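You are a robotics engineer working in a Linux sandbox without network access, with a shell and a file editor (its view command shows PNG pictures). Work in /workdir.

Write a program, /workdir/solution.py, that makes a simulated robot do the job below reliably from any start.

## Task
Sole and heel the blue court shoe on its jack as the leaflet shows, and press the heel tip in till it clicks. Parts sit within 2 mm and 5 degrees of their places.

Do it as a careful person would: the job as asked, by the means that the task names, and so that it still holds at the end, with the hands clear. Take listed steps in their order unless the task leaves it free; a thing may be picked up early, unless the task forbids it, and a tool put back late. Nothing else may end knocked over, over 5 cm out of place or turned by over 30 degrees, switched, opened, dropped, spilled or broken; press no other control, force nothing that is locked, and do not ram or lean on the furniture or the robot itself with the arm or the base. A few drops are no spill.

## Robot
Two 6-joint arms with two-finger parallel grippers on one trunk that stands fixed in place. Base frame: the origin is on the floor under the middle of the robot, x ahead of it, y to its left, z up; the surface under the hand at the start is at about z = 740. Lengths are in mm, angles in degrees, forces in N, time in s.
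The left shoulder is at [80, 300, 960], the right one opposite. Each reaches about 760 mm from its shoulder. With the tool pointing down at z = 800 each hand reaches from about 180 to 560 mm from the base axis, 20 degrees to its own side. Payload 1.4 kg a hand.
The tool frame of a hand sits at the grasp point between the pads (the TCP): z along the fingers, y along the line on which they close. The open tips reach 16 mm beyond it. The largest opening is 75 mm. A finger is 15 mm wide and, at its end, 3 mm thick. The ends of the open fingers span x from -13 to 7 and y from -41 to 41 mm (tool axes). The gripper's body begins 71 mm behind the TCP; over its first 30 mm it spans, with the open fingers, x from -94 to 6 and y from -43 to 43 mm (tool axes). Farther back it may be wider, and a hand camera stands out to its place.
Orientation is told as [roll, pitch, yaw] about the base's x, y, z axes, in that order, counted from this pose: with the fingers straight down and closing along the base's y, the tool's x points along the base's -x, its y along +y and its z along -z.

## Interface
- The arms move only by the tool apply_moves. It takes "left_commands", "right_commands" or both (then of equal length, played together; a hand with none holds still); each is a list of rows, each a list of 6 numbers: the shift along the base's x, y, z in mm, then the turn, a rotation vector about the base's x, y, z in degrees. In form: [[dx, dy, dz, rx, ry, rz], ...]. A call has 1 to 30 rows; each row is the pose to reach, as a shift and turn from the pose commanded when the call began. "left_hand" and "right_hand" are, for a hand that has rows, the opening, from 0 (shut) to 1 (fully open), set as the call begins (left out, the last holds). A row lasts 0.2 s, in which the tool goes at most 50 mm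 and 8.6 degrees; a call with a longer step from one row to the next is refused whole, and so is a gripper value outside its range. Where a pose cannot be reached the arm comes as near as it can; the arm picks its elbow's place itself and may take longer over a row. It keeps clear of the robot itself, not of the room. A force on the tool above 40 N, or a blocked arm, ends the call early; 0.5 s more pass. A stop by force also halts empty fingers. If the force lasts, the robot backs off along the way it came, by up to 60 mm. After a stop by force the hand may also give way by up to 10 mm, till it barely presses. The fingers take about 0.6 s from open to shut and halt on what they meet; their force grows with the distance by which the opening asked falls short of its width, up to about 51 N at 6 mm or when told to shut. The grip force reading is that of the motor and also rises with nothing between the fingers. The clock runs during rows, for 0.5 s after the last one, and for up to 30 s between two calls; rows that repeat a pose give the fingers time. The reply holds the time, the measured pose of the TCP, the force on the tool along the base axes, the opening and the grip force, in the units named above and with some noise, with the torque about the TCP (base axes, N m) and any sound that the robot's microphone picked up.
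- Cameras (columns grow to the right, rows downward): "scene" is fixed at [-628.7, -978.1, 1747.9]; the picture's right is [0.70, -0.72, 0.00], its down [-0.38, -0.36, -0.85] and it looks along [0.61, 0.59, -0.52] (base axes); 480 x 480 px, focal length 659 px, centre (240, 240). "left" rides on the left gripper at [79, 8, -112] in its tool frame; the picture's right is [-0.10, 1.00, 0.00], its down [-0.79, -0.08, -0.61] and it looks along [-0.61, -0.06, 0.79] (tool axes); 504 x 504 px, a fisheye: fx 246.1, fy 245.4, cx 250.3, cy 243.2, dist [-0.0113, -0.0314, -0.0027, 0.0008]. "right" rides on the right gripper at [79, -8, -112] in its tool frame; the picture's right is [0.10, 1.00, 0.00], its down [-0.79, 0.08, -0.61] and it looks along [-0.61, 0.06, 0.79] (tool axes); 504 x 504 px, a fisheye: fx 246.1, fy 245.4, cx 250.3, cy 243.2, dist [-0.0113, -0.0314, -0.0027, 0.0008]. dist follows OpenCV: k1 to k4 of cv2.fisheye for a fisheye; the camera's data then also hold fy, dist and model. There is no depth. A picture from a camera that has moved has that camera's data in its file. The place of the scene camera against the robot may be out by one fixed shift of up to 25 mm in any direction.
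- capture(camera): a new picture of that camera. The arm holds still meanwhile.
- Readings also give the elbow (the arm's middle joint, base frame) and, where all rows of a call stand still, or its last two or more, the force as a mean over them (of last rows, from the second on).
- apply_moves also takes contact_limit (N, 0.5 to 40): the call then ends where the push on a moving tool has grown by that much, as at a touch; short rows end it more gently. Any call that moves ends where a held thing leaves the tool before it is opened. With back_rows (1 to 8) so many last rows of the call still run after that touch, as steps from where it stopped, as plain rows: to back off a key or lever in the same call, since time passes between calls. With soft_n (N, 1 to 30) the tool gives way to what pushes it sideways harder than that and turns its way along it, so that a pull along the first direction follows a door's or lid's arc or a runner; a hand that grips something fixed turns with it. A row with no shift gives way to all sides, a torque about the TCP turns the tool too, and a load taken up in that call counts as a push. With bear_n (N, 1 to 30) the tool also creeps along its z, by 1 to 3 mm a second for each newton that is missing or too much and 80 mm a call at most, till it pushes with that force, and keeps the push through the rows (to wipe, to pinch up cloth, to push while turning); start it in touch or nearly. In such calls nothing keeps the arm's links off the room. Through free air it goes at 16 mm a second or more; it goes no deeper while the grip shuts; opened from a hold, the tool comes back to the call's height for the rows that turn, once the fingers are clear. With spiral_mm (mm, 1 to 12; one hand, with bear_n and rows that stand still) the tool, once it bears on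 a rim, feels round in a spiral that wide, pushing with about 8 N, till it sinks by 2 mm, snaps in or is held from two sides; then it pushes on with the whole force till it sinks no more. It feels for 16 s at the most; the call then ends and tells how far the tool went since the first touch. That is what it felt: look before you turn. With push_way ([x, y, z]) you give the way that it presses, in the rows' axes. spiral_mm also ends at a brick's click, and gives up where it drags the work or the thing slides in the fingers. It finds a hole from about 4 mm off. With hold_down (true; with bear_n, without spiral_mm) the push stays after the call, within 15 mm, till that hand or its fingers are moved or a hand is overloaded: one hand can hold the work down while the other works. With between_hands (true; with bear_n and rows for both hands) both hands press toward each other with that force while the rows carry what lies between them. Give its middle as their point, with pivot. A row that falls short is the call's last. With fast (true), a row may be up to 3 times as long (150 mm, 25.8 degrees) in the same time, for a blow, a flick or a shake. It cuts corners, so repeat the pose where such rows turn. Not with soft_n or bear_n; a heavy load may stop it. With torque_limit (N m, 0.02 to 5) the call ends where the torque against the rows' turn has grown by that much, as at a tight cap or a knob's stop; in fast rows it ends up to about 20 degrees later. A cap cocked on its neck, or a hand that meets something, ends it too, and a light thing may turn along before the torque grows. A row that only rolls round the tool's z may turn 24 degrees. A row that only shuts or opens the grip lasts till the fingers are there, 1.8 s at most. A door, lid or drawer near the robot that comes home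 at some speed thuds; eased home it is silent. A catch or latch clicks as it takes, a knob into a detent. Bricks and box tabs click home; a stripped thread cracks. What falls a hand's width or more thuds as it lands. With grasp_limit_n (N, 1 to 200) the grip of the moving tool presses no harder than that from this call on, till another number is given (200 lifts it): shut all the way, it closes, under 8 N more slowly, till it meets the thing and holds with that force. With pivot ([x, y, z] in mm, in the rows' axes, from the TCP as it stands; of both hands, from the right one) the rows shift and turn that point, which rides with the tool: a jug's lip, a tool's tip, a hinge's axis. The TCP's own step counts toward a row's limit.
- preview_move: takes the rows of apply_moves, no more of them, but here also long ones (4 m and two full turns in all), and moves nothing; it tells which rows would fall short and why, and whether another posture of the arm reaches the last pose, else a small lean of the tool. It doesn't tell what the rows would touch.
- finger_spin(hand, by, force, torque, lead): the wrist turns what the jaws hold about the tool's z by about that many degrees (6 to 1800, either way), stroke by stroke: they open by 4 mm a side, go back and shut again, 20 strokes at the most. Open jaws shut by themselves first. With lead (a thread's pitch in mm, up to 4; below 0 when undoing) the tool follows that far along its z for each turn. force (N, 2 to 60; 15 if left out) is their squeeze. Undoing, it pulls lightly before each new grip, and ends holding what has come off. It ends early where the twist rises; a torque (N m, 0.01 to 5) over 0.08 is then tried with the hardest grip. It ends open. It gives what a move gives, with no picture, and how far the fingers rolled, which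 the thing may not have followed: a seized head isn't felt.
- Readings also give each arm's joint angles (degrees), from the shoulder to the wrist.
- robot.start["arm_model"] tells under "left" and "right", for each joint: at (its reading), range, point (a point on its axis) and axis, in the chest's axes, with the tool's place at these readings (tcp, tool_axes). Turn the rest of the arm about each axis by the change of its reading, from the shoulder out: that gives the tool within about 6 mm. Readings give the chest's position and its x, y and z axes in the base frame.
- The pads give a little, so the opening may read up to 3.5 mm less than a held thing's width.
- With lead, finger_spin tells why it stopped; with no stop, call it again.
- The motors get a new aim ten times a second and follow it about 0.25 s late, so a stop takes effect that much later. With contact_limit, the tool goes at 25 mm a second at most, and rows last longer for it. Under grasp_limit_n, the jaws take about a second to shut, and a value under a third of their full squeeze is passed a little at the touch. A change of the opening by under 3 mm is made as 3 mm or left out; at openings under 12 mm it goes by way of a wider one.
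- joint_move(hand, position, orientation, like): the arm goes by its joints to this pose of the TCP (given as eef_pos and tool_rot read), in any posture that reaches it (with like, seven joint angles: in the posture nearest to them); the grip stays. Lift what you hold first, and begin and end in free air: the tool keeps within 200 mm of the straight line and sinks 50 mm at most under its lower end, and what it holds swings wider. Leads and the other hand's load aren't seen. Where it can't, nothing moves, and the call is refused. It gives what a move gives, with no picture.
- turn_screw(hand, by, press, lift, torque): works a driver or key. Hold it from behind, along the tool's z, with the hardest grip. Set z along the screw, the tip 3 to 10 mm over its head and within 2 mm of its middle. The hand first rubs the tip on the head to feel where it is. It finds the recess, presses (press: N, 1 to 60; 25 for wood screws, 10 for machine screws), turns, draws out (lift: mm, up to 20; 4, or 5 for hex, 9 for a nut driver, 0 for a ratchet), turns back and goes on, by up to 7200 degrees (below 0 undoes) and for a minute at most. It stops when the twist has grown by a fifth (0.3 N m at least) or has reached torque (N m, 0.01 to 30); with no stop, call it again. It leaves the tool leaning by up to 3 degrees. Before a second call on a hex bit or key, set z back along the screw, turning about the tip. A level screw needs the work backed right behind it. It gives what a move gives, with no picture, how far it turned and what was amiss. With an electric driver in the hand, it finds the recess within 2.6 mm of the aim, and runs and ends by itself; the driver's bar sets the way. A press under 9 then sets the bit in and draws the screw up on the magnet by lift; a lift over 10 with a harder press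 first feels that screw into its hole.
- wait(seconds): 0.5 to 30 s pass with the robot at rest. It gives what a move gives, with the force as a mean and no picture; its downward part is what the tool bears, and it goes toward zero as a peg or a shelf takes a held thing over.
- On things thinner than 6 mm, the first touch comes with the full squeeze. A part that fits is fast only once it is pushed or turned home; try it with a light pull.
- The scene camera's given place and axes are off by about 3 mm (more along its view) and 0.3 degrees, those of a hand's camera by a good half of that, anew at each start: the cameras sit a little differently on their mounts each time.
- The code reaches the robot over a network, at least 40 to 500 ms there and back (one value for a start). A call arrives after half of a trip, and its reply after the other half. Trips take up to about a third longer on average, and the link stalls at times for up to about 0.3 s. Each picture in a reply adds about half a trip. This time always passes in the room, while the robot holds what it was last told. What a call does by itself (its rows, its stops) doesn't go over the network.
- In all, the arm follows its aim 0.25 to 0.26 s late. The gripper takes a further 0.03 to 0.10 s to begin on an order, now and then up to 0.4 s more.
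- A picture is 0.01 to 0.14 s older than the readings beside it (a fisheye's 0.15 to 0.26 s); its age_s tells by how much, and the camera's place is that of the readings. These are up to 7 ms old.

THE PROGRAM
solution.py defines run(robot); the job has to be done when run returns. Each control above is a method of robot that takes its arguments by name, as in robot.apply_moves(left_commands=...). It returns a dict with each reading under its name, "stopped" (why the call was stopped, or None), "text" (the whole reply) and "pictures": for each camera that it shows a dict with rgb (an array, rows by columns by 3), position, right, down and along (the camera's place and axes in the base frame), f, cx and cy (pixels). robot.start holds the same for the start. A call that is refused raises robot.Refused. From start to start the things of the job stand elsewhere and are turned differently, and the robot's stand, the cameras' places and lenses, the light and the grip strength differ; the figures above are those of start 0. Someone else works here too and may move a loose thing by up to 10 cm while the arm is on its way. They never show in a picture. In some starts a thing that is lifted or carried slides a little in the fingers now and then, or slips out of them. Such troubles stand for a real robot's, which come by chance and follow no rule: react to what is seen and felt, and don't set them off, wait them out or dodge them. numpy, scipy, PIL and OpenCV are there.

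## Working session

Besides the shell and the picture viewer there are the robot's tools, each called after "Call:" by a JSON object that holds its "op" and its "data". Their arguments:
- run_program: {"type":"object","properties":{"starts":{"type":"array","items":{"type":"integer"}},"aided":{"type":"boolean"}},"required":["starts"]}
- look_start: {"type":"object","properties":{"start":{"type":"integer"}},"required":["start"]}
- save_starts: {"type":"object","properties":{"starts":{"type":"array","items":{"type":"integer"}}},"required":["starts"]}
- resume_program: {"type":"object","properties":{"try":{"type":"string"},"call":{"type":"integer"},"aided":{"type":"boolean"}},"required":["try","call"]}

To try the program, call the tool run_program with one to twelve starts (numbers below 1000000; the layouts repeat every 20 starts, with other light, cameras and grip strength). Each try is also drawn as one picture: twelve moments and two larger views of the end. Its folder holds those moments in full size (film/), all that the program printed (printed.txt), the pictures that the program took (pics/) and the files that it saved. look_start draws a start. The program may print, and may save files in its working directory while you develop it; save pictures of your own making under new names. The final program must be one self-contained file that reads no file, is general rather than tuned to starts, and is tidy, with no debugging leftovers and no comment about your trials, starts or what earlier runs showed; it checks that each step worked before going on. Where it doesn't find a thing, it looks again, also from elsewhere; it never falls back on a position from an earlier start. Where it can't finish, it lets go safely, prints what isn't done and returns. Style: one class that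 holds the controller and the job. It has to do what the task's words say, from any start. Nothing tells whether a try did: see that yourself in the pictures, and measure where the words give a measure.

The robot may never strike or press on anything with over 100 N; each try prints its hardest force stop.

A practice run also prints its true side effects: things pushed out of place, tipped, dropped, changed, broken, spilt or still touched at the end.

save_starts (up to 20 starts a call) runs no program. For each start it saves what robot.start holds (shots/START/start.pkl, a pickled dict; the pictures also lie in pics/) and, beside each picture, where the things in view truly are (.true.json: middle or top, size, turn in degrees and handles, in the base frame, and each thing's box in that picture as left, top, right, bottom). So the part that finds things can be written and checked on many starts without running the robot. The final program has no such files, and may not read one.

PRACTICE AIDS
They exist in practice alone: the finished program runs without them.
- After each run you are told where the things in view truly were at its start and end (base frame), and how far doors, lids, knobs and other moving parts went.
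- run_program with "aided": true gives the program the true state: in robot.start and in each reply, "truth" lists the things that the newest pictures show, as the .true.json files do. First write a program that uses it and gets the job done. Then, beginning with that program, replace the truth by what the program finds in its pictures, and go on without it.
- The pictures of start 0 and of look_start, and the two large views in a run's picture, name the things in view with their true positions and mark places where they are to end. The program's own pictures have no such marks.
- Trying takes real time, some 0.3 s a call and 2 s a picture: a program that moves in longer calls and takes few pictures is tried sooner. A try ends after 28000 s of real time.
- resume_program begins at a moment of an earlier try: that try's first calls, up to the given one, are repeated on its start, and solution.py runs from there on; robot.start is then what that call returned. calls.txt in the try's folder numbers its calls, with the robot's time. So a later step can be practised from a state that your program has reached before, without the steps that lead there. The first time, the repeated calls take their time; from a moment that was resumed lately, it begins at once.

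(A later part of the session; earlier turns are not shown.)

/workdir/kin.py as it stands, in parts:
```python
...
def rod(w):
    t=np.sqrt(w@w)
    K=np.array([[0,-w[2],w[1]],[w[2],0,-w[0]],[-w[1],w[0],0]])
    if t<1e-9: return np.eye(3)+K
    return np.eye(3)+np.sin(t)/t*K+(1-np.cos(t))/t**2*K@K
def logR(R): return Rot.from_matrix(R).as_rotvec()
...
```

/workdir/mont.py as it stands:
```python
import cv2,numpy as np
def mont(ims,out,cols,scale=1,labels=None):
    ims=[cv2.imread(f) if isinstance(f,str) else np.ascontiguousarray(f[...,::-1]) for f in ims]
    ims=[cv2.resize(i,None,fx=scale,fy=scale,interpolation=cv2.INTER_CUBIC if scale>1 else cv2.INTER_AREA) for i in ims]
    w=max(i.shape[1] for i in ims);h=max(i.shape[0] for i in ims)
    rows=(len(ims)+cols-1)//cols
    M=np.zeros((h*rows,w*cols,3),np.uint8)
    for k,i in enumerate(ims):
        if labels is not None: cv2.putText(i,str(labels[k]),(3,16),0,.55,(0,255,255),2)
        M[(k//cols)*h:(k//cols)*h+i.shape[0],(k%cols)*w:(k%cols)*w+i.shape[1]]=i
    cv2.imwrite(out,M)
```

View /workdir/v/a.png

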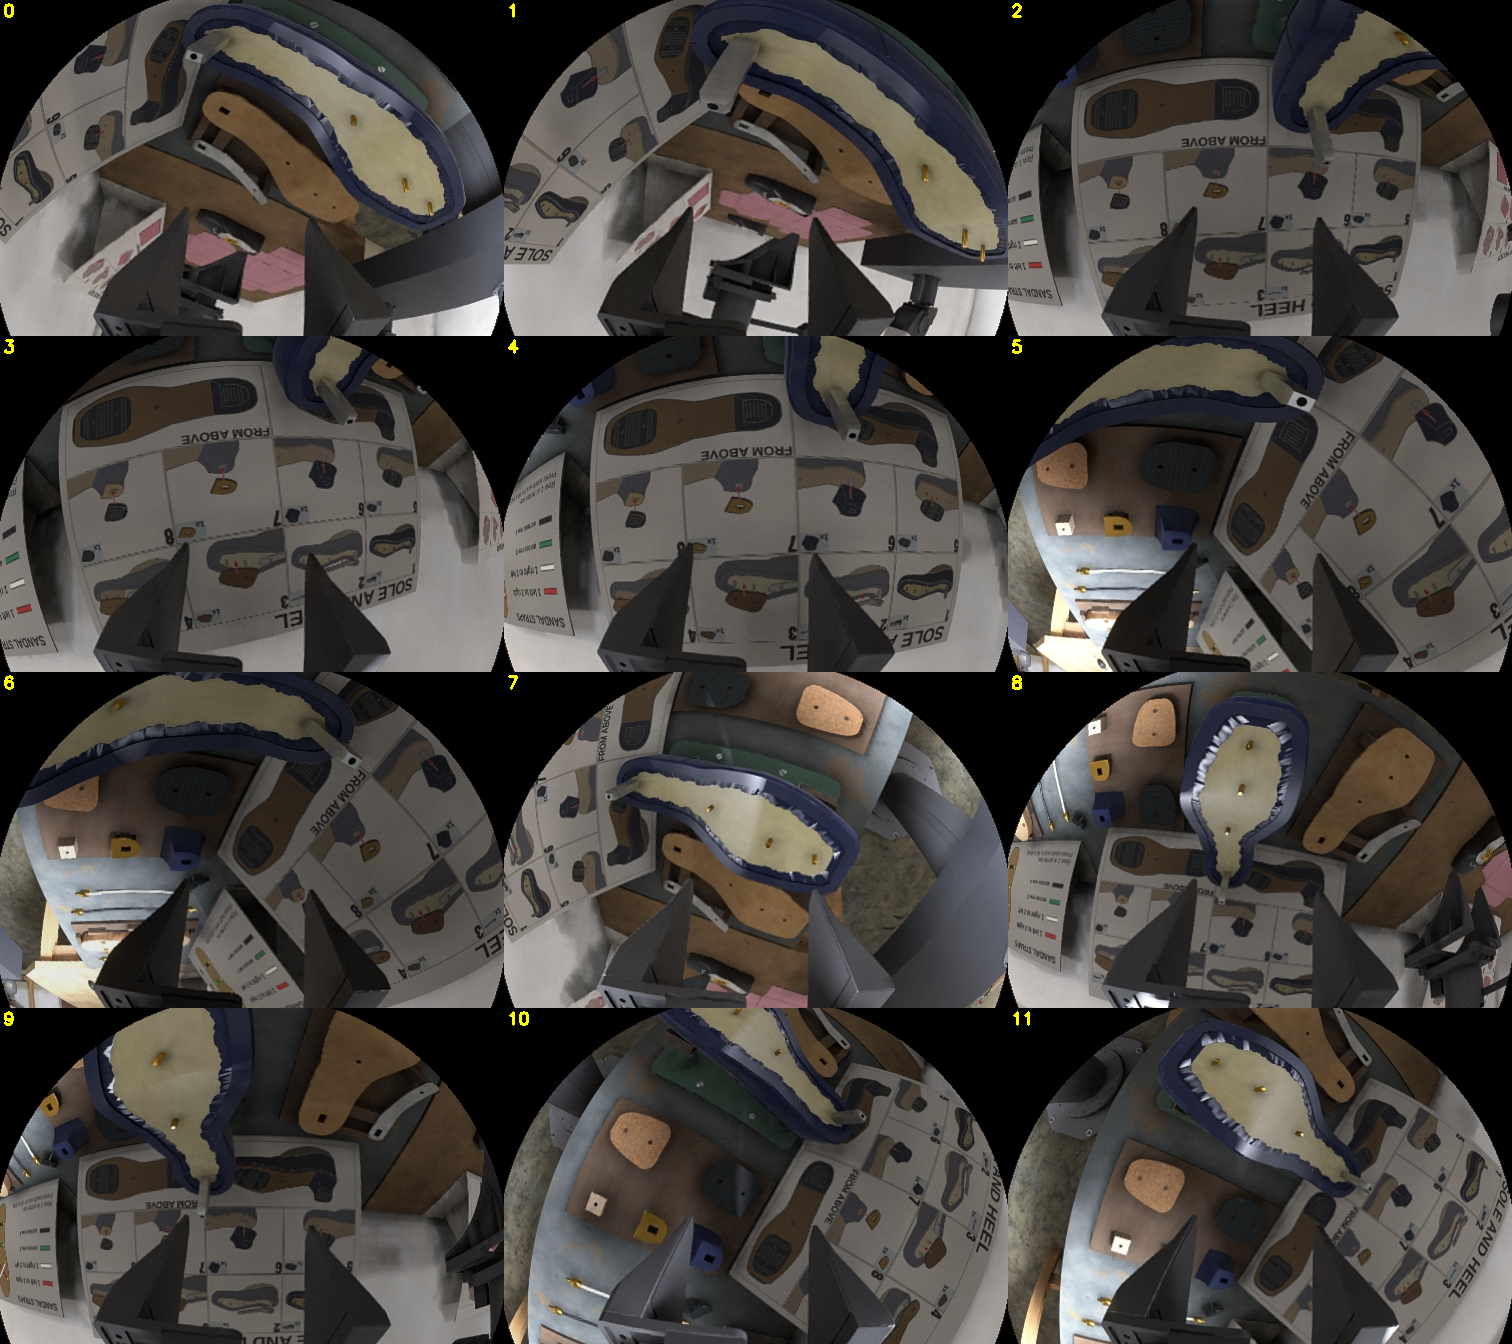

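```bash
cd /workdir; cat > cam.py <<'E'
import numpy as np, cv2, pickle
from kin import *
class Cam:
    def __init__(s,p):
        s.p=p; s.rgb=p['rgb']; s.t=np.array(p['position'],float)
        U,_,V=np.linalg.svd(np.array([p['right'],p['down'],p['along']]).T); s.R=U@V
        s.f=np.array([p['f'],p.get('fy',p['f'])]); s.c=np.array([p['cx'],p['cy']]); s.k=p.get('dist')
        s.t0,s.R0=s.t.copy(),s.R.copy()
    def projc(s,X):
        if s.k is None: return X[...,:2]/X[...,2:]*s.f+s.c
        r=np.hypot(X[...,0],X[...,1])+1e-12; th=np.arctan2(r,X[...,2]); t2=th*th; k=s.k
        d=th*(1+t2*(k[0]+t2*(k[1]+t2*(k[2]+t2*k[3]))))
        d=np.where(th>1.35,th,d)
        return X[...,:2]*(d/r)[...,None]*s.f+s.c
    def proj(s,X): return s.projc((np.asarray(X,float)-s.t)@s.R)
    def rayc(s,u):
        m=(np.asarray(u,float)-s.c)/s.f
        if s.k is None:
            v=np.concatenate([m,np.ones(m.shape[:-1]+(1,))],-1); return v/np.linalg.norm(v,axis=-1,keepdims=True)
        d=np.linalg.norm(m,axis=-1)+1e-12; th=d.copy(); k=s.k
        for i in range(12):
            t2=th*th; th=np.minimum(1.4,d/(1+t2*(k[0]+t2*(k[1]+t2*(k[2]+t2*k[3])))))
        return np.concatenate([m*(np.sin(th)/d)[...,None],np.cos(th)[...,None]],-1)
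    def ray(s,u): return s.rayc(u)@s.R.T
    def ortho(s,o,ex,ey,w,h,interp=cv2.INTER_CUBIC):
        g=np.array(o,float)+np.arange(w)[None,:,None]*np.array(ex,float)+np.arange(h)[:,None,None]*np.array(ey,float)
        u=s.proj(g).astype(np.float32)
        return cv2.remap(s.rgb,u[...,0],u[...,1],interp)
    def zoom(s,T,size,n=300):
        v=np.array(T,float)-s.t; v/=np.linalg.norm(v); ex=np.cross(v,[0,0,1.]); 
        ex=ex/np.linalg.norm(ex); ey=np.cross(v,ex)
        k=size/n; o=T-ex*k*n/2-ey*k*n/2
        def to(X):
            d=np.asarray(X,float)-s.t; d=s.t+d*(np.linalg.norm(T-s.t)/(d@v))[...,None]-o
            return np.stack([d@ex,d@ey],-1)/k
        return s.ortho(o,ex*k,ey*k,n,n),to
def load(run):
    L=pickle.load(open(f'runs/{run}/log.pkl','rb')); C=[]; last=L[0][2]
    for i,l in enumerate(L):
        if 'left_eef_pos' in l[2]: last=l[2]
        if l[0]=='capture':
            for h,p in l[2]['pictures'].items():
                c=Cam(p); c.h=h; c.read=last; c.i=i; c.truth=l[2].get('truth'); c.cmd=l[3] if len(l)>3 else None; C.append(c)
    return L,C
def hand_mask():
    m=np.zeros((504,504),np.uint8); cv2.circle(m,(250,243),243,255,-1)
    cv2.fillPoly(m,[np.array([[196,195],[170,205],[80,310],[100,400],[160,504],[345,504],[380,400],[405,310],[322,205],[298,195],[298,305],[196,305]])],0)
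    return m
E
cat > sfm.py <<'E'
import sys
from cam import *
from scipy.sparse import coo_matrix
import scipy.sparse as sp, scipy.sparse.linalg as spl
run=sys.argv[1]
L,C=load(run); C=[c for c in C if c.h!='scene']
sift=cv2.SIFT_create(2500,contrastThreshold=.015); m=hand_mask()
for c in C:
    g=cv2.cvtColor(c.rgb,cv2.COLOR_RGB2GRAY); g=(255*(g/255.)**.7).astype(np.uint8)
    k,d=sift.detectAndCompute(g,m); c.u=np.array([x.pt for x in k])-.25; d=np.sqrt(d/d.sum(1,keepdims=True)); c.d=d.astype(np.float32); c.v=c.rayc(c.u); c.sz=np.array([x.size for x in k])
print(np.mean([len(c.u) for c in C]))
M={}
for i,a in enumerate(C):
    for j in range(i+1,len(C)):
        b=C[j]; S=a.d@b.d.T; bi=S.argmax(1); s1=S[np.arange(len(S)),bi]; mut=S.argmax(0)[bi]==np.arange(len(S))
        S[np.arange(len(S)),bi]=0; s2=S.max(1)
        ok=np.where(mut&((2-2*s1)<.64*(2-2*s2)))[0]
        if len(ok)<15: continue
        va,vb=a.v[ok],b.v[bi[ok]]
        E,inl=cv2.findEssentialMat(va[:,:2]/va[:,2:],vb[:,:2]/vb[:,2:],np.eye(3),cv2.RANSAC,.999,.005)
        if inl is None or inl.sum()<14: continue
        inl=inl.ravel()>0
        wa,wb=va@a.R.T,vb@b.R.T; base=b.t-a.t; n=np.cross(wa,base); n/=np.linalg.norm(n,axis=1)[:,None]
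        inl&=np.abs((n*wb).sum(1))<.25
        if inl.sum()<12: continue
        M[i,j]=np.c_[ok[inl],bi[ok][inl]]
print(len(M))
par={}
def find(x):
    while par.setdefault(x,x)!=x: par[x]=par[par[x]]; x=par[x]
    return x
key=lambda i,k:(i,round(C[i].u[k][0],2),round(C[i].u[k][1],2),round(C[i].sz[k],2))
for (i,j),mm in M.items():
    for a,b in mm: par[find(key(i,a))]=find(key(j,b))
T={}
for x in list(par): T.setdefault(find(x),[]).append(x)
T=[t for t in T.values() if len(t)>=3 and len({x[0] for x in t})>=.85*len(t)]
ci=np.array([x[0] for t in T for x in t]); pi=np.array([k for k,t in enumerate(T) for x in t]); U=np.array([x[1:3] for t in T for x in t]); SZ=np.array([x[3] for t in T for x in t])
V=C[0].rayc(U); print(len(T),len(ci))
Rs=np.array([c.R for c in C]); ts=np.array([c.t for c in C]); R0s,t0s=Rs.copy(),ts.copy()
def tri(w):
    W=np.einsum('nij,nj->ni',Rs[ci],V); A=(np.eye(3)-W[:,:,None]*W[:,None,:])*w[:,None,None]
    AA=np.zeros((len(T),3,3)); bb=np.zeros((len(T),3)); np.add.at(AA,pi,A); np.add.at(bb,pi,np.einsum('nij,nj->ni',A,ts[ci]))
    return np.linalg.solve(AA+1e-7*np.eye(3),bb[...,None]+1e-7*np.array([500,0,800.])[:,None])[...,0]
X=tri(np.ones(len(ci)))
e1=np.cross(V,[0,1.,0]); e1/=np.linalg.norm(e1,axis=1)[:,None]; e2=np.cross(V,e1); B=np.stack([e1,e2],1)*246
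def skew(v):
    z=0*v[:,0]; return np.stack([np.stack([z,-v[:,2],v[:,1]],1),np.stack([v[:,2],z,-v[:,0]],1),np.stack([-v[:,1],v[:,0],z],1)],1)
n=len(C)
for it,sc in enumerate([20,20,10,10,5,5,3,3,2,2,1,1,1,1,.7,.7,.5,.5,.5,.5,.5,.5,.5,.5]):
    if it in (4,8,12):
        X=tri(w+1e-4)
    D=X[pi]-ts[ci]; d=np.linalg.norm(D,axis=1); Dn=D/d[:,None]; Bw=np.einsum('nkj,nij->nki',B,Rs[ci])
    r=np.einsum('nki,ni->nk',Bw,Dn); e=np.linalg.norm(r,axis=1); front=(np.einsum('nij,nj->ni',Rs[ci],V)*Dn).sum(1)>0
    w=front*(d>40)/(1+(e/sc)**2)**(1 if it<10 else 2)/np.maximum(1,SZ/4)
    JX=(Bw-r[:,:,None]*Dn[:,None,:])/d[:,None,None]; JR=Bw@skew(Dn)
    Jv=np.concatenate([-JX,JR,JX],2)*np.sqrt(w)[:,None,None]
    cols=np.concatenate([ci[:,None]*6+np.arange(6),6*n+pi[:,None]*3+np.arange(3)],1)
    J=coo_matrix((Jv.ravel(),(np.repeat(np.arange(2*len(ci)),9),np.repeat(cols,2,0).ravel()))).tocsr()
    H=(J.T@J).tocsc(); g=-J.T@(r*np.sqrt(w)[:,None]).ravel()
    pw=np.tile([1/10**2]*3+[1/.07**2]*3,n)*.1*max(1,sc)**2
    g[:6*n]-=pw*np.c_[ts-t0s,[logR(a@b.T) for a,b in zip(Rs,R0s)]].ravel()
    Hcc=H[:6*n,:6*n].toarray()+np.diag(pw); Hcp=H[:6*n,6*n:]
    Hp=np.zeros((len(T),3,3)); np.add.at(Hp,pi,np.einsum('nki,nkj->nij',Jv[:,:,6:],Jv[:,:,6:])); Hi=sp.block_diag(list(np.linalg.inv(Hp+1e-4*np.eye(3)))).tocsr()
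    dc=np.linalg.solve(Hcc-(Hcp@Hi@Hcp.T).toarray(),g[:6*n]-Hcp@(Hi@g[6*n:])); dp=Hi@(g[6*n:]-Hcp.T@dc)
    dc=dc.reshape(n,6); ts+=dc[:,:3]; Rs=np.array([rod(a)@b for a,b in zip(dc[:,3:],Rs)]); X+=dp.reshape(-1,3)
    print(it,np.median(e).round(2),(e<1).mean().round(2),end=' | ')
cnt=np.bincount(ci,e<1,n)
pickle.dump(dict(Rs=Rs,ts=ts,X=X,ci=ci,pi=pi,U=U,e=e,cnt=cnt,SZ=SZ),open(f'runs/{run}/sfm.pkl','wb'))
print()
for i in range(0,n,3): print(i,C[i].h[0],int(cnt[i]),(ts[i]-t0s[i]).round(1),np.degrees(logR(Rs[i]@R0s[i].T)).round(1))
print(np.sort(cnt)[:15])
E
time python3 sfm.py 004_start17
```

```text
709.5675675675676
1179
1704 10604
0 5.63 0.05 | 1 1.21 0.42 | 2 1.0 0.5 | 3 0.76 0.61 | 4 0.7 0.62 | 5 0.61 0.67 | 6 0.59 0.68 | 7 0.55 0.7 | 8 0.54 0.71 | 9 0.51 0.72 | 10 0.5 0.73 | 11 0.43 0.74 | 12 0.41 0.73 | 13 0.39 0.74 | 14 0.39 0.74 | 15 0.38 0.73 | 16 0.37 0.72 | 17 0.36 0.72 | 18 0.36 0.71 | 19 0.35 0.71 | 20 0.35 0.71 | 21 0.35 0.71 | 22 0.34 0.71 | 23 0.34 0.71 | 
0 r 81 [-0.5 -5.4 -3.2] [0.2 0.4 1.1]
3 r 174 [-5.5 -1.9  1.1] [ 0.2 -0.1  2. ]
6 r 187 [-1.8 -1.1  1. ] [0.7 0.5 0.5]
9 r 133 [-4.3 -4.  -2.8] [0.1 0.6 1.5]
12 r 55 [ 1.2 -8.5 -1.2] [0.1 0.4 0.8]
15 r 181 [-1.7 -2.2  2.7] [ 0.8 -0.2  0.9]
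18 r 185 [ 1.9 -4.   2.9] [ 0.9 -0.3  0.6]
21 r 135 [ 0.9 -0.5  3.5] [ 1. -0.  1.]
24 r 57 [ 0.9 -2.4  2.5] [ 0.7 -0.3  1.4]
27 r 24 [-1.5  0.6  3.4] [ 1.1 -0.5  0.7]
30 r 76 [-2.2  3.7  7. ] [ 1.2 -0.4  1.4]
33 r 54 [0.3 0.9 4.2] [ 1.  -0.8  1.4]
36 r 91 [0.2 1.1 4.6] [1.  0.1 1.1]
39 r 53 [-0.1  0.7  4.5] [ 1.1 -0.9  1.2]
42 r 29 [1.1 7.2 9.5] [ 1.7 -1.   0.6]
45 l 129 [-0.4  9.6 -2.5] [ 3.6  1.5 -1. ]
48 l 133 [-4.1  3.8 -5.6] [ 2.4  2.5 -1.3]
51 l 143 [-2.2  5.6 -6.9] [ 3.   1.4 -1.7]
54 l 87 [15.9 -0.6 -0.2] [ 3.2 -0.4 -1.7]
57 l 147 [ 6.9 10.9 -1.8] [ 4.4  0.7 -0.9]
60 l 52 [ 3.9 -2.5 -1.7] [ 1.5  1.1 -1.5]
63 l 127 [-2.1  0.3 -3.8] [ 1.4  1.5 -1.5]
66 l 24 [-4.9 -6.3 -7.7] [ 1.   2.6 -1.8]
69 l 33 [-2.3 -2.2 -3.2] [ 2.   0.7 -1.6]
72 l 0 [0. 0. 0.] [0. 0. 0.]
[ 0.  4.  9.  9. 13. 24. 24. 26. 29. 30. 32. 33. 50. 52. 53.]
real	2m48.962s
user	5m9.742s
sys	0m0.543s
```

```bash
cd /workdir; cat > kfit.py <<'E'
import os; os.environ['OMP_NUM_THREADS']='1'; os.environ['OPENBLAS_NUM_THREADS']='1'
from cam import *
from scipy.optimize import least_squares
np.set_printoptions(suppress=True,precision=2,linewidth=200)
run='004_start17'
L,C=load(run); S=pickle.load(open(f'runs/{run}/sfm.pkl','rb'))
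arms={h:Arm(L[0][2]['arm_model'][h]) for h in ('left','right')}
E=[];M={'left':[],'right':[]}
for c in C:
    a=arms[c.h]; q=np.radians(np.array(c.read[c.h+'_joint angles'])[IDX]); p,R=a.fk(q)
    pr,Rr=np.array(c.read[c.h+'_eef_pos']),rpy(c.read[c.h+'_tool_rot'])
    E.append(np.r_[p-pr,np.degrees(logR(R@Rr.T))]); c.q=q
    M[c.h].append((Rr.T@(c.t-pr),Rr.T@c.R))
    c.qc=a.ik(*c.cmd[c.h],q)[0]; c.q2=a.ik(pr,Rr,q)[0]
print(np.mean(E,0),np.std(E,0))
for h in M:
    print(h,np.mean([m[0] for m in M[h]],0),np.std([m[0] for m in M[h]],0)); print(np.mean([m[1] for m in M[h]],0).T.round(4).tolist())
D=np.degrees([c.q2-c.qc for c in C]); dq=np.sign(np.diff([c.qc for c in C],axis=0,prepend=C[0].qc[None]))
for j in range(6):
    print(j,'cmd err +dir',D[dq[:,j]>0,j].mean().round(2),D[dq[:,j]>0,j].std().round(2),'-dir',D[dq[:,j]<0,j].mean().round(2),D[dq[:,j]<0,j].std().round(2))
for h in M:
    a=arms[h]; mt=np.mean([m[0] for m in M[h]],0); U,_,V=np.linalg.svd(np.mean([m[1] for m in M[h]],0)); mR=U@V
    I=[i for i,c in enumerate(C) if c.h==h and S['cnt'][i]>45]
    # joint-space error
    for i in I[::2]:
        R=S['Rs'][i]@mR.T; p=S['ts'][i]-R@mt
        q,e=a.ik(p,R,C[i].q2); print(h[0],i,np.degrees(C[i].q2).round(0),np.degrees(q-C[i].q2),dq[i])
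E
python3 kfit.py
```

```text
[ 0.01 -0.02 -0.07  0.    0.01  0.  ] [0.24 0.27 0.28 0.05 0.06 0.05]
left [  79.64    7.95 -112.22] [0.53 0.87 0.3 ]
[[-0.0978, 0.9952, 0.0004], [-0.7874, -0.0772, -0.6116], [-0.6086, -0.0601, 0.7912]]
right [  78.61   -7.67 -112.73] [0.29 0.37 0.2 ]
[[0.0967, 0.9953, 0.0007], [-0.7873, 0.0769, -0.6118], [-0.609, 0.0586, 0.791]]
0 cmd err +dir -0.26 0.15 -dir 0.03 0.18
1 cmd err +dir -1.02 0.71 -dir 0.43 0.5
2 cmd err +dir 1.26 0.79 -dir 2.42 1.18
3 cmd err +dir -1.61 0.73 -dir -1.23 0.62
4 cmd err +dir -0.06 0.23 -dir 0.46 0.26
5 cmd err +dir -0.34 0.2 -dir 0.25 0.15
l 43 [ 36.  46.  60.  34.  79. -41.] [-0.31  0.52 -0.11  1.37  1.   -2.51] [ 1.  1. -1. -1. -1. -1.]
l 45 [ 34.  37.  67.  38. 115.  30.] [-0.23  1.07 -1.14  2.33  0.92 -2.41] [ 1.  1. -1.  1.  1.  1.]
l 47 [17. 39. 77. 54. 88. 99.] [ 0.18  1.09 -1.55  2.64  0.51 -2.14] [-1. -1.  1. -1. -1.  1.]
l 49 [ 36.  19.  88.  38.  82. -35.] [-0.12  0.91  0.16  0.65  1.16 -2.34] [ 1. -1.  1. -1. -1. -1.]
l 51 [ 30.  25.  80.  45. 101.  59.] [ 0.01  1.12 -0.73  1.88  0.81 -2.42] [-1. -1.  1. -1.  1.  1.]
l 53 [23. 38. 59. 76. 92. 91.] [ 0.17  0.94 -0.87  1.91  0.81 -1.97] [-1.  1. -1.  1. -1.  1.]
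l 55 [ 52.  19. 101.  27.  85. -24.] [-0.5   1.6  -0.67  1.04  1.13 -3.27] [-1. -1.  1. -1. -1.  1.]
l 57 [ 56.  26.  86.  48. 136.  44.] [-0.88  1.39 -0.84  1.03  1.22 -3.36] [ 1.  1. -1.  1.  1.  1.]
l 59 [ 37.  20.  93.  67. 115. 106.] [-0.32  1.69 -1.45  1.93  0.87 -1.98] [ 1.  1. -1.  1.  1.  1.]
l 62 [-7. 32. 98. 52. 61. 41.] [ 1.01  1.08 -0.69  0.42 -0.24 -1.08] [-1.  1. -1.  1. -1.  1.]
l 64 [ 18.  20. 112.  26. 113.  48.] [ 0.38  1.52 -1.93  2.71  0.74 -1.44] [ 1.  1.  1. -1.  1.  1.]
l 68 [ 11.   9. 131.   0.  71. -36.] [ 1.    1.52 -0.6   0.09  1.33 -0.92] [ 1. -1.  1. -1.  1.  1.]
l 71 [ 13.  26. 100.  25. 113.  17.] [ 0.66  1.23 -1.41  2.48  0.87 -1.27] [ 1.  1. -1.  1.  1.  1.]
r 0 [ 43.  49.  46.  63.  71. -64.] [-0.55 -1.7   3.53 -1.05 -1.01 -1.42] [0. 0. 0. 0. 0. 0.]
r 2 [ 33.  33.  82.  21. 105.  27.] [ 0.11 -0.86  1.65 -1.08 -1.42 -1.44] [-1. -1.  1. -1.  1.  1.]
r 4 [ 31.  51.  44.  51. 110.  34.] [-0.07 -1.72  3.24 -1.82 -1.28 -1.08] [ 1.  1. -1.  1.  1.  1.]
r 6 [ 33.  42.  65.  65. 121. 106.] [-0.27 -0.34  0.59 -0.54 -1.03 -0.74] [ 1. -1.  1. -1.  1.  1.]
r 8 [ 48.  45.  46.  73. 107.  40.] [ 0.06 -0.75  2.18 -1.21 -0.94 -0.83] [-1.  1. -1.  1.  1.  1.]
r 10 [10. 27. 91. 47. 69. 73.] [ 0.04 -0.19 -0.6   0.29 -1.2  -0.69] [-1. -1.  1. -1. -1.  1.]
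r 12 [ 45.  37.  69.  54.  54. -57.] [-1.   -0.78  1.38  0.91 -0.98 -2.03] [ 1.  1. -1.  1. -1. -1.]
r 14 [ 54.  16.  99.  42. 123.  50.] [-0.12 -0.11  1.16 -1.27 -1.09 -1.48] [-1. -1.  1.  1.  1.  1.]
r 16 [ 30.  16. 100.  49.  92.  73.] [-0.38  0.03 -0.14 -0.24 -0.95 -0.99] [ 1. -1.  1. -1.  1.  1.]
r 18 [ 27.  11. 118.  40.  75. 114.] [-0.89  0.15 -0.51  0.09 -0.92 -1.39] [ 1.  1. -1.  1.  1.  1.]
r 20 [ 20.  17. 123.  11.  95.  28.] [-0.01 -0.48 -0.5   0.44 -1.33 -0.93] [-1.  1. -1.  1.  1.  1.]
r 22 [19. 32. 98. 33. 89. 42.] [-0.02 -0.59 -0.22  0.25 -1.11 -0.81] [-1.  1. -1.  1. -1.  1.]
r 25 [ 16.  31. 101.  14.  79.  21.] [ 0.12 -0.98  0.4   0.2  -1.31 -0.94] [-1.  1. -1.  1.  1.  1.]
r 29 [ 18.  33. 103.   8.  92.  12.] [ 0.1  -0.88  0.38  0.12 -1.38 -0.99] [ 1. -1.  1. -1.  1.  1.]
r 31 [ -2.  27. 104.  28.  98.  89.] [ 0.52 -0.9  -0.3   0.31 -1.55 -0.14] [-1.  1. -1.  1. -1.  1.]
r 33 [  9.  30. 107.  13.  56. -23.] [ 0.05 -0.99  0.2   0.36 -1.5  -0.91] [-1.  1. -1. -1. -1. -1.]
r 35 [ 16.  23. 118.   2.  98.  35.] [-0.12 -0.66 -0.19  0.16 -1.49 -0.98] [ 1.  1. -1.  1.  1.  1.]
r 39 [  3.  31. 108.   7.  60. -29.] [-0.11 -1.25  0.5   0.18 -1.55 -0.61] [ 1. -1.  1. -1.  1.  1.]
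r 41 [  7.  40.  87.  49. 116.  85.] [ 0.41 -0.58 -0.55  0.38 -1.54 -0.07] [-1.  1. -1.  1.  1.  1.]
```

```bash
cd /workdir; cat >> kfit.py <<'E'
print('----')
def grav(a,q):
    p,R,P,A=a.fk(q,True)
    com=[((P[1]+P[2])/2,1.4,1),((P[2]+P[3])/2,1.0,2),(P[4],.5,3),(p+R@[-44,0,-110],1.0,5)]
    return np.array([sum(np.cross(c-P[j],[0,0,-9.81*m])@A[j] for c,m,k in com if k>=j) for j in range(6)])/1000
I=[i for i,c in enumerate(C) if S['cnt'][i]>45]
for i in I: C[i].g=grav(arms[C[i].h],C[i].q2); C[i].dq=dq[i]
MT={'left':np.array([79,8,-112.]),'right':np.array([79,-8,-112.])}
MR={}
for h in M:
    U,_,V=np.linalg.svd(np.mean([m[1] for m in M[h]],0)); MR[h]=U@V; MT[h]=np.mean([m[0] for m in M[h]],0)
def res(x,use,pr=True):
    out=[]
    for i in I:
        c=C[i]; k=x[7:37] if c.h=='left' else x[37:]
        q=c.q2+np.radians(k[:6]+use[0]*k[6:12]*c.g+use[1]*k[12:18]*c.dq+use[2]*k[24:30]*(c.q2-[.4,.5,1.5,.6,1.6,.5]))
        p,R=arms[c.h].fk(q); t=p+R@(MT[c.h]+k[18:21]); Rc=R@rod(np.radians(k[21:24]))@MR[c.h]
        G=rod(np.radians(x[3:6])); o=np.array([450,0,850.])
        out.append(np.r_[t-((G@(S['ts'][i]-o))*(1+x[6]/100)+o+x[:3]),4*np.degrees(logR(Rc@(G@S['Rs'][i]).T))])
    out=np.array(out)
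    if not pr: return out
    w=np.r_[[.01]*7,np.tile(np.r_[[.3]*6,[.5]*6,[1]*6,[.3]*3,[2]*3,[.3]*6],2)]
    return np.r_[out.ravel(),x*w]
for use in ((0,0,0),(1,0,0),(1,1,0),(1,1,1)):
    f=least_squares(res,np.zeros(67),args=(use,),loss='soft_l1'); r=res(f.x,use,False)
    print(use,'mad',1.48*np.median(np.abs(r),0)/[1,1,1,4,4,4],'glob',f.x[:7])
    for k in (f.x[7:37],f.x[37:]): print('   off',k[:6],'comp',k[6:12],'back',k[12:18],'mount',k[18:24],'gain',k[24:])
    if use==(1,1,0): pickle.dump(f.x,open(f'runs/{run}/kfit.pkl','wb'))
E
python3 kfit.py | sed -n '/----/,$p'
```

```text
----
(0, 0, 0) mad [0.79 1.06 0.63 0.12 0.16 0.21] glob [-6.23  7.27 -5.89  0.68  1.54  0.15  2.42]
   off [-0.78  0.87 -0.27  2.94  0.44 -2.68] comp [ 0.  0. -0.  0.  0.  0.] back [-0.  0.  0. -0.  0. -0.] mount [ 1.06  0.04 -1.62 -0.15 -0.05  0.05] gain [ 0.  0.  0. -0.  0. -0.]
   off [ 0.05  0.42  0.29  0.12 -2.26 -0.33] comp [ 0.  0. -0.  0.  0.  0.] back [ 0.  0. -0. -0. -0.  0.] mount [ 2.78  1.24 -3.32 -0.14  0.02 -0.07] gain [0. 0. 0. 0. 0. 0.]
(1, 0, 0) mad [0.68 1.09 0.52 0.07 0.1  0.23] glob [-7.53  6.72 -6.05  0.6   1.65  0.11  2.21]
   off [-0.66  0.4  -0.62  2.58  0.27 -2.59] comp [ 0.    0.03  0.1   0.51  0.78 -0.01] back [-0.  0. -0. -0.  0.  0.] mount [ 0.7   0.26 -0.52 -0.3  -0.2   0.04] gain [-0. -0. -0. -0.  0.  0.]
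   off [ 0.09 -0.32  0.18  0.08 -2.26 -0.29] comp [-0.    0.05  0.07  0.24  0.95 -0.01] back [ 0.  0. -0.  0.  0.  0.] mount [ 2.53  1.28 -2.55 -0.09 -0.13 -0.07] gain [0. 0. 0. 0. 0. 0.]
(1, 1, 0) mad [0.36 0.31 0.52 0.08 0.1  0.08] glob [-7.62  7.13 -5.76  0.59  1.7   0.18  2.26]
   off [-0.7   0.48 -0.39  2.41  0.23 -2.55] comp [ 0.    0.04  0.09  0.47  0.83 -0.  ] back [-0.16 -0.03 -0.    0.01 -0.03 -0.04] mount [ 0.12  0.29 -2.22 -0.28 -0.23  0.03] gain [ 0. -0. -0.  0.  0.  0.]
   off [ 0.13 -0.26  0.26  0.14 -2.29 -0.29] comp [-0.    0.06  0.02  0.27  1.   -0.01] back [-0.15 -0.02  0.01  0.01  0.01 -0.03] mount [ 2.17  1.26 -3.07 -0.1  -0.14 -0.07] gain [0. 0. 0. 0. 0. 0.]
(1, 1, 1) mad [0.36 0.26 0.58 0.07 0.1  0.07] glob [-8.01  6.85 -6.09  0.57  1.69  0.15  2.18]
   off [-0.63  1.21 -0.39  2.31  0.19 -2.52] comp [ 0.   -0.05  0.13  0.38 -0.35 -0.  ] back [-0.16 -0.03  0.01  0.02 -0.02 -0.04] mount [-0.03  0.32 -2.27 -0.3  -0.24  0.03] gain [-0.04  0.37 -0.24 -0.18 -0.6   0.01]
   off [ 0.14 -0.33  0.73  0.03 -2.27 -0.27] comp [ 0.    0.06 -0.02  0.24  0.39 -0.01] back [-0.15 -0.02  0.01  0.01  0.01 -0.03] mount [ 2.21  1.23 -2.99 -0.08 -0.14 -0.07] gain [ 0.07 -0.17 -0.19 -0.12 -0.29 -0.01]
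```

```bash
cd /workdir
cat > ds17.py <<'E'
import os; os.environ['OMP_NUM_THREADS']='1'; os.environ['OPENBLAS_NUM_THREADS']='1'
from cam import *
from mont import mont
np.set_printoptions(suppress=True,precision=2,linewidth=200)
run='004_start17'
L,C=load(run); S=pickle.load(open(f'runs/{run}/sfm.pkl','rb')); x=pickle.load(open(f'runs/{run}/kfit.pkl','rb'))
G=rod(np.radians(x[3:6])); o=np.array([450,0,850.])
W=lambda X:((X-o)@G.T)*(1+x[6]/100)+o+x[:3]
for i,c in enumerate(C):
    c.ok=S['cnt'][i]>20; c.t=W(S['ts'][i]); c.R=G@S['Rs'][i]
HM=hand_mask()
def vis(c,T,dmax=260):
    u=c.proj(np.array(T,float)); 
    return c.ok and 0<u[0]<503 and 0<u[1]<503 and HM[int(u[1]),int(u[0])]>0 and np.hypot(*(u-250))<225 and np.linalg.norm(c.t-T)<dmax
E
python3 - <<'E'
from ds17 import *
X=W(S['X']); n=np.bincount(S['pi'],S['e']<.7); X=X[n>=4]
lf=X[(X[:,0]>545)&(abs(X[:,1]-10)<200)&(X[:,0]<700)]
A=np.c_[np.ones(len(lf)),lf[:,1]-21,lf[:,2]-740]; w=np.ones(len(lf))
for i in range(20):
    k=np.linalg.lstsq(A*w[:,None],lf[:,0]*w,rcond=None)[0]; r=A@k-lf[:,0]; w=1/np.sqrt(1+r**2)
print('leaflet',k,np.median(abs(r)))
ims=[];lab=[]
for T,size in (([520,21,880],70),([365,21,890],90),([425,21,880],50)):
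    I=[i for i,c in enumerate(C) if vis(c,T,175)]
    I=sorted(I,key=lambda i:np.linalg.norm(C[i].t-T))[:6 if size>60 else 0]
    for i in I: ims.append(C[i].zoom(np.array(T,float),size,250)[0]); lab.append(i)
for T,size in (([532,-268,748],70),([499,-186,765],90)):
    I=[i for i,c in enumerate(C) if vis(c,T,195)]
    I=sorted(I,key=lambda i:np.linalg.norm(C[i].t-T))[:6]
    for i in I: ims.append(C[i].zoom(np.array(T,float),size,250)[0]); lab.append(i)
ims=[(255*(i/255.)**.6).astype(np.uint8) for i in ims]
mont(ims,'v/a.png',6,1,lab)
E
```

```text
leaflet [540.15  -0.01   0.61] 0.5071952736469711
```

View /workdir/v/a.png

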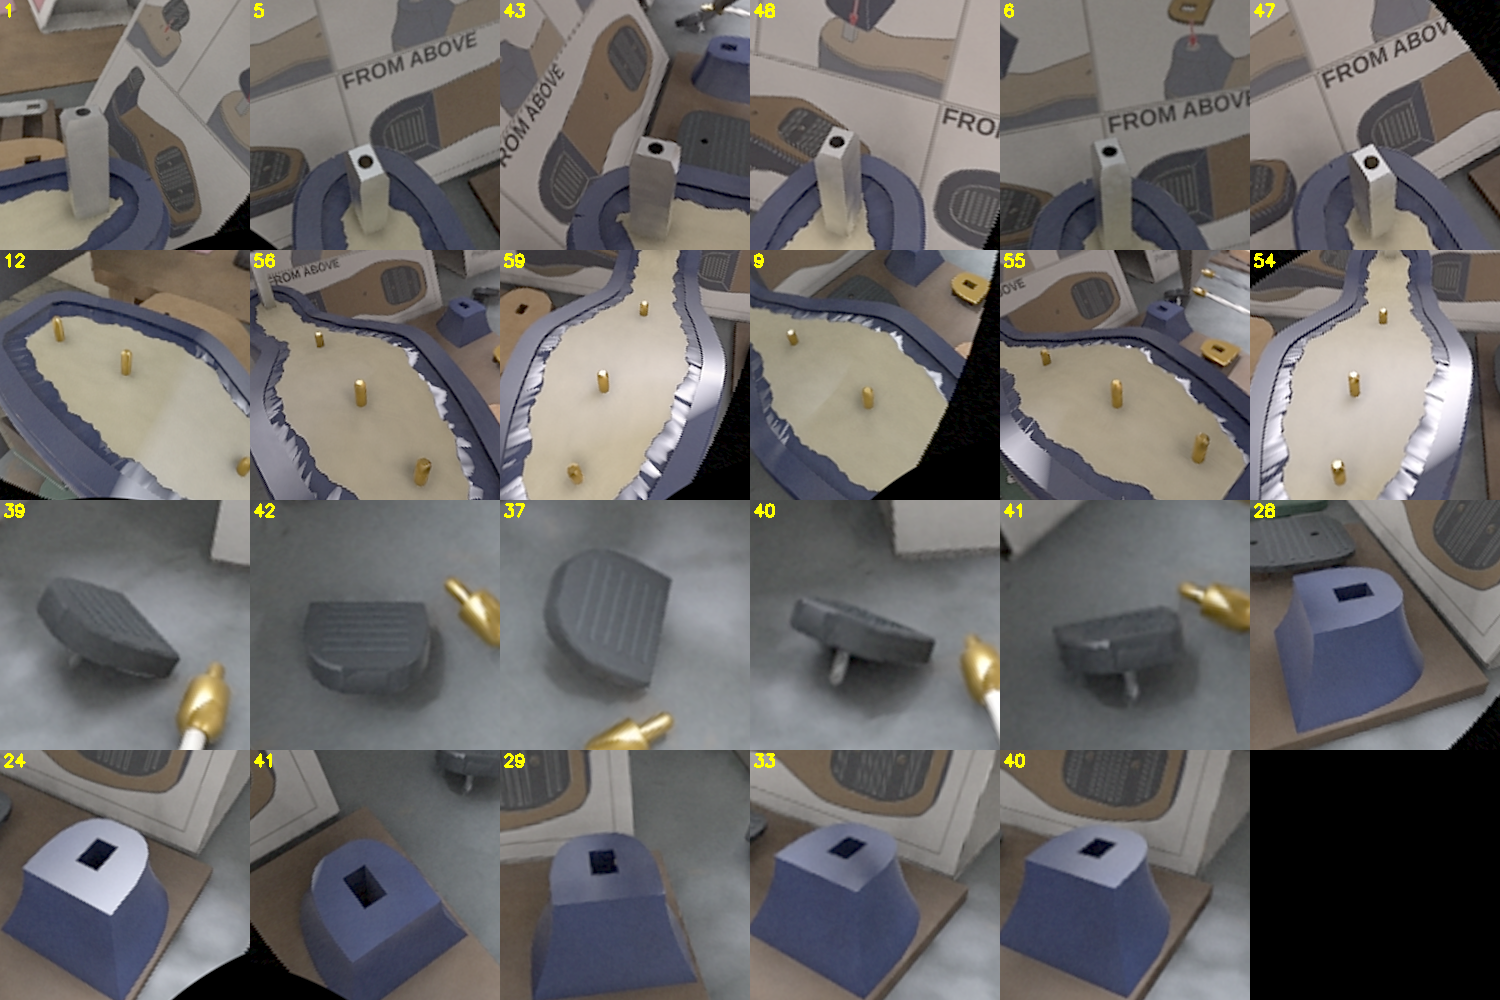

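```bash
cd /workdir; cat >> ds17.py <<'E'
def grid(im,o,k,step=10,sx=1,sy=1):
    im=np.ascontiguousarray(im); h,w=im.shape[:2]
    for v in range(-1000,1000,step):
        x=int(round((v-o[0])/k*sx)); y=int(round((v-o[1])/k*sy))
        if 0<=x<w: im[:8,x]=[255,255,0]; cv2.putText(im,str(v),(x-10,20),0,.33,(255,255,0),1)
        if 0<=y<h: im[y,:8]=[255,255,0]; cv2.putText(im,str(v),(10,y+3),0,.33,(255,255,0),1)
        for u in range(-1000,1000,step):
            y=int(round((u-o[1])/k*sy))
            if 0<=x<w and 0<=y<h: im[y,x]=[255,0,0]
    return im
def avg(G,nrm=[0,0,1.],dmax=260,mincos=.6,mode='median',sel=None):
    ims=[];ws=[]
    for i,c in enumerate(C):
        if not c.ok or (sel is not None and i not in sel): continue
        u=c.proj(G).astype(np.float32); d=c.t-G; r=np.linalg.norm(d,axis=-1)
        w=(cv2.remap(cv2.erode(HM,np.ones((15,15),np.uint8)),u[...,0],u[...,1],cv2.INTER_NEAREST)>0)&(r<dmax)&(np.abs(d@np.array(nrm))/r>mincos)
        if w.mean()<.02: continue
        im=cv2.remap(c.rgb,u[...,0],u[...,1],cv2.INTER_CUBIC).astype(np.float32); im[~w]=np.nan; ims.append(im)
    import warnings; warnings.simplefilter('ignore')
    return np.nan_to_num(np.nanmedian(ims,0) if mode=='median' else np.nanmean(ims,0))
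def gam(im,g=.6): return (255*np.clip(im/255.,0,1)**g).astype(np.uint8)
def plane(o,ex,ey,w,h): return np.array(o,float)+np.arange(w)[None,:,None]*np.array(ex,float)+np.arange(h)[:,None,None]*np.array(ey,float)
E
python3 - <<'E'
from ds17 import *
k=.25; ims=[]
for c,z in (([357,-98],760),([487,-98],761.5),([424,-186],761),([499,-186],780)):
    G=plane([c[0]-45,c[1]-40,z],[k,0,0],[0,k,0],360,320)
    ims.append(grid(gam(avg(G,dmax=220)),(-45,-40),k))
k=.18
rows=[]
for sel in ([0],[1],[7],[43],[12]):
    G=plane([295,21,915],[k,0,0],[0,0,-k],1440,400)
    rows.append(avg(G,[0,1,0],mincos=.2,sel=sel))
a=np.hstack(ims)
b=[grid(gam(r),(-130,915),k,sy=-1) for r in rows[:3]]
cv2.imwrite('v/a.png',np.vstack([a]+b)[...,::-1])
E
```

```text
(no output)
```

View /workdir/v/a.png

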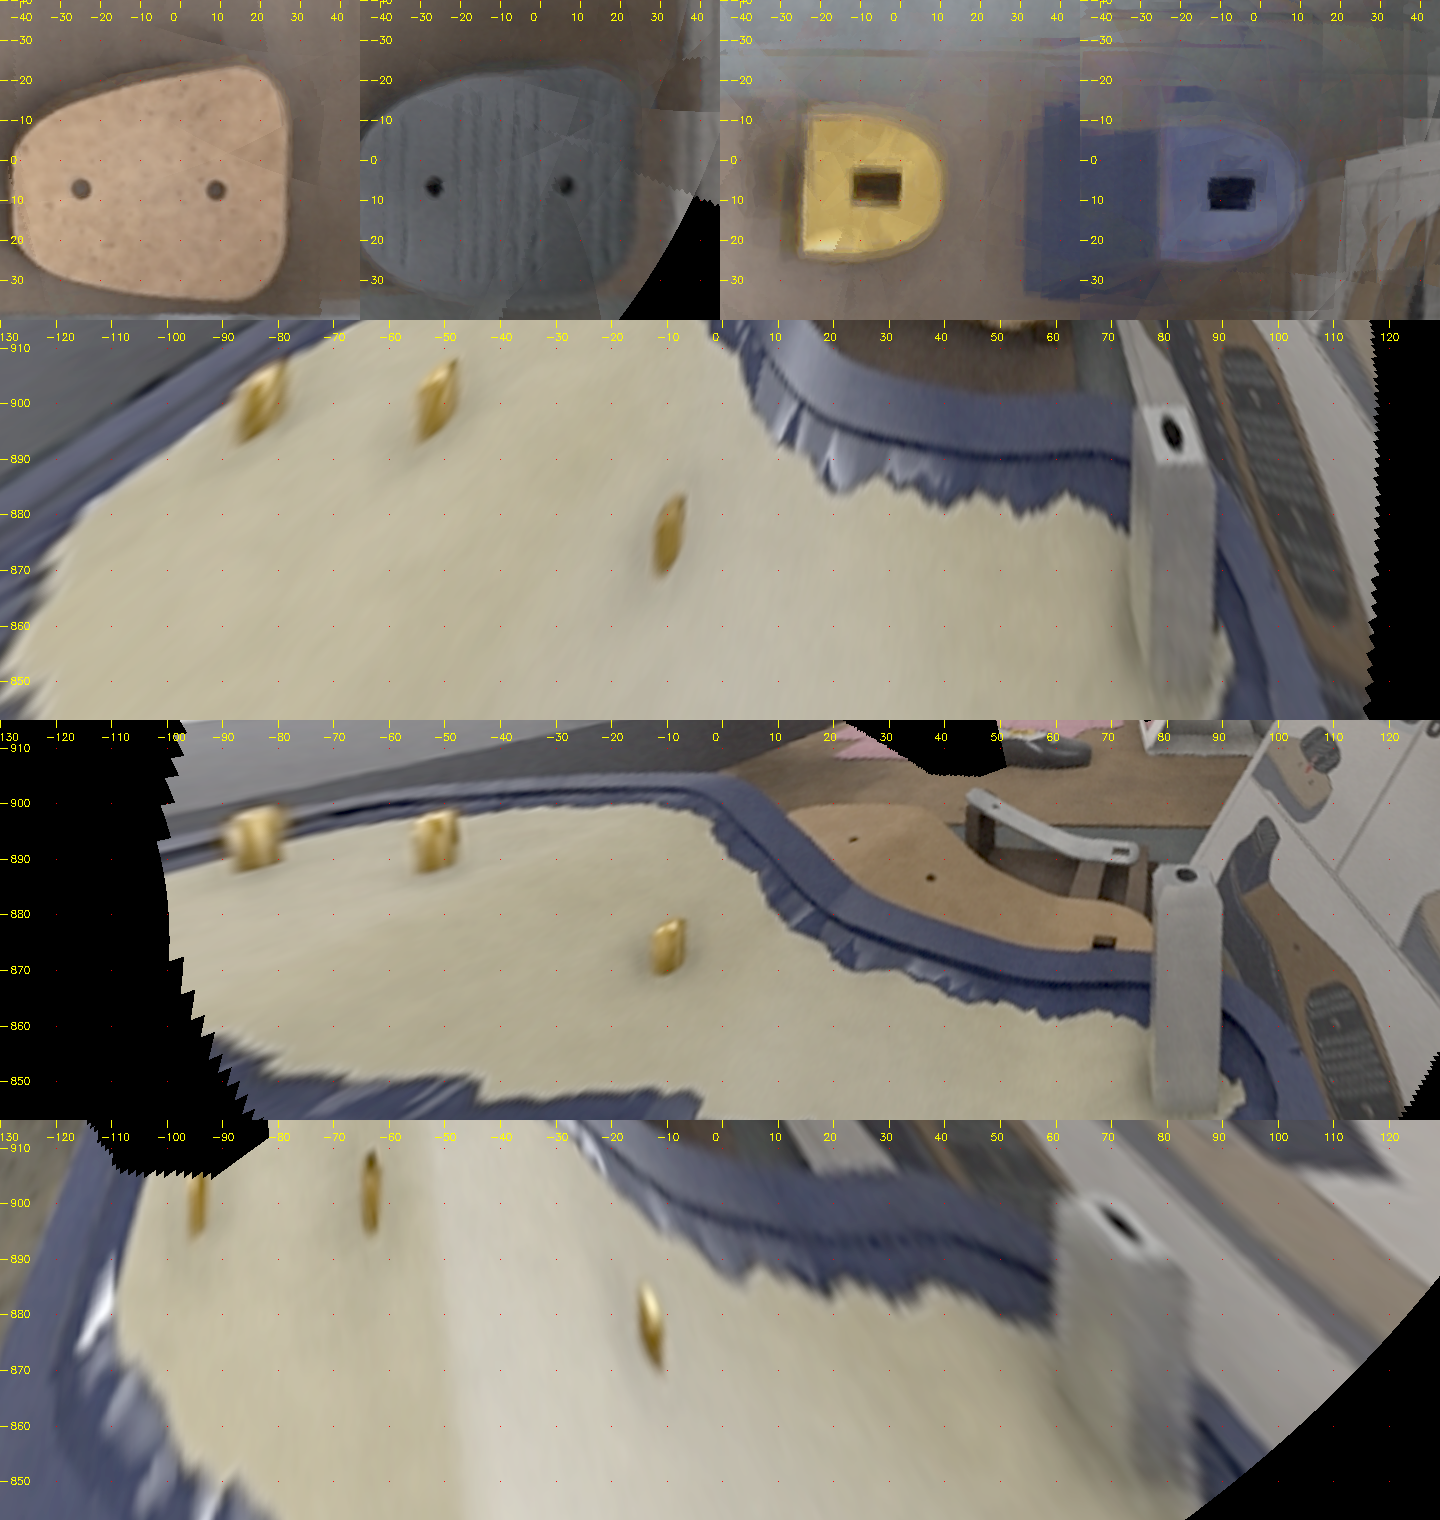

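```bash
cd /workdir; cat >> ds17.py <<'E'
def blob(T,rad=2.2,f=lambda im:-im.sum(-1),dmax=230,mincos=.5,it=4):
    T=np.array(T,float)
    for k in range(it):
        A=[];O=[]
        for c in C:
            if not vis(c,T,dmax): continue
            d=c.t-T; r=np.linalg.norm(d)
            if d[2]/r<mincos: continue
            sz=rad*(5 if k==0 else 3.5); im,to=c.zoom(T,sz,41); g=f(im.astype(float)); g=cv2.GaussianBlur(g,(0,0),1.5)
            yy,xx=np.mgrid[:41,:41]; g=g-np.median(g[np.hypot(xx-20,yy-20)>15]); w=np.clip(g-.5*g.max(),0,None)*(np.hypot(xx-20,yy-20)<19)
            if w.sum()==0: continue
            u=np.array([(w*xx).sum(),(w*yy).sum()])/w.sum()-20.5
            v=-d/r; ex=np.cross(v,[0,0,1.]); ex/=np.linalg.norm(ex); ey=np.cross(v,ex)
            P=T+(ex*u[0]+ey*u[1])*sz/41; A.append(np.eye(3)-np.outer(v,v)); O.append(P)
        A=np.array(A);O=np.array(O);w=np.ones(len(A))
        for j in range(15):
            T=np.linalg.solve((A*w[:,None,None]).sum(0),np.einsum('n,nij,nj->i',w,A,O)); e=np.linalg.norm(np.einsum('nij,nj->ni',A,O-T),axis=1); w=1/(1+(e/.4)**2)
    return T,len(A),np.median(e)
E
python3 - <<'E'
from ds17 import *
for n,T,r in (('cork1',[332,-90.7,760],2.2),('cork2',[366,-90.5,760],2.2),('tr1',[460.5,-91.5,761],2.2),('tr2',[493.5,-91.5,761],2.2),('plate',[418,-179,761],6),('heel',[492,-178,780],6),('bore',[507,26,890],2.5)):
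    print(n,blob(T,r))
ims=[]
k=.3
for z in (800,765):
    G=plane([275,95,z],[k,0,0],[0,k,0],900,560)
    ims.append(grid(gam(avg(G,dmax=240,sel=range(58,74))),(275,95),k,20))
mont(ims,'v/a.png',2)
E
```

```text
cork1 (array([332.33, -90.92, 760.12]), 4, np.float64(0.3265305639377366))
cork2 (array([366.21, -90.36, 759.3 ]), 6, np.float64(0.20343408885669256))
tr1 (array([462.87, -90.06, 758.61]), 6, np.float64(0.2501911290445297))
tr2 (array([496.92, -89.56, 757.89]), 5, np.float64(0.21770568728544867))
plate (array([ 418.66, -179.21,  759.02]), 15, np.float64(0.7630548526415414))
heel (array([ 493.69, -178.04,  776.56]), 14, np.float64(0.36662706951788115))
bore (array([509.43,  28.32, 882.39]), 16, np.float64(0.21478070890895384))
```

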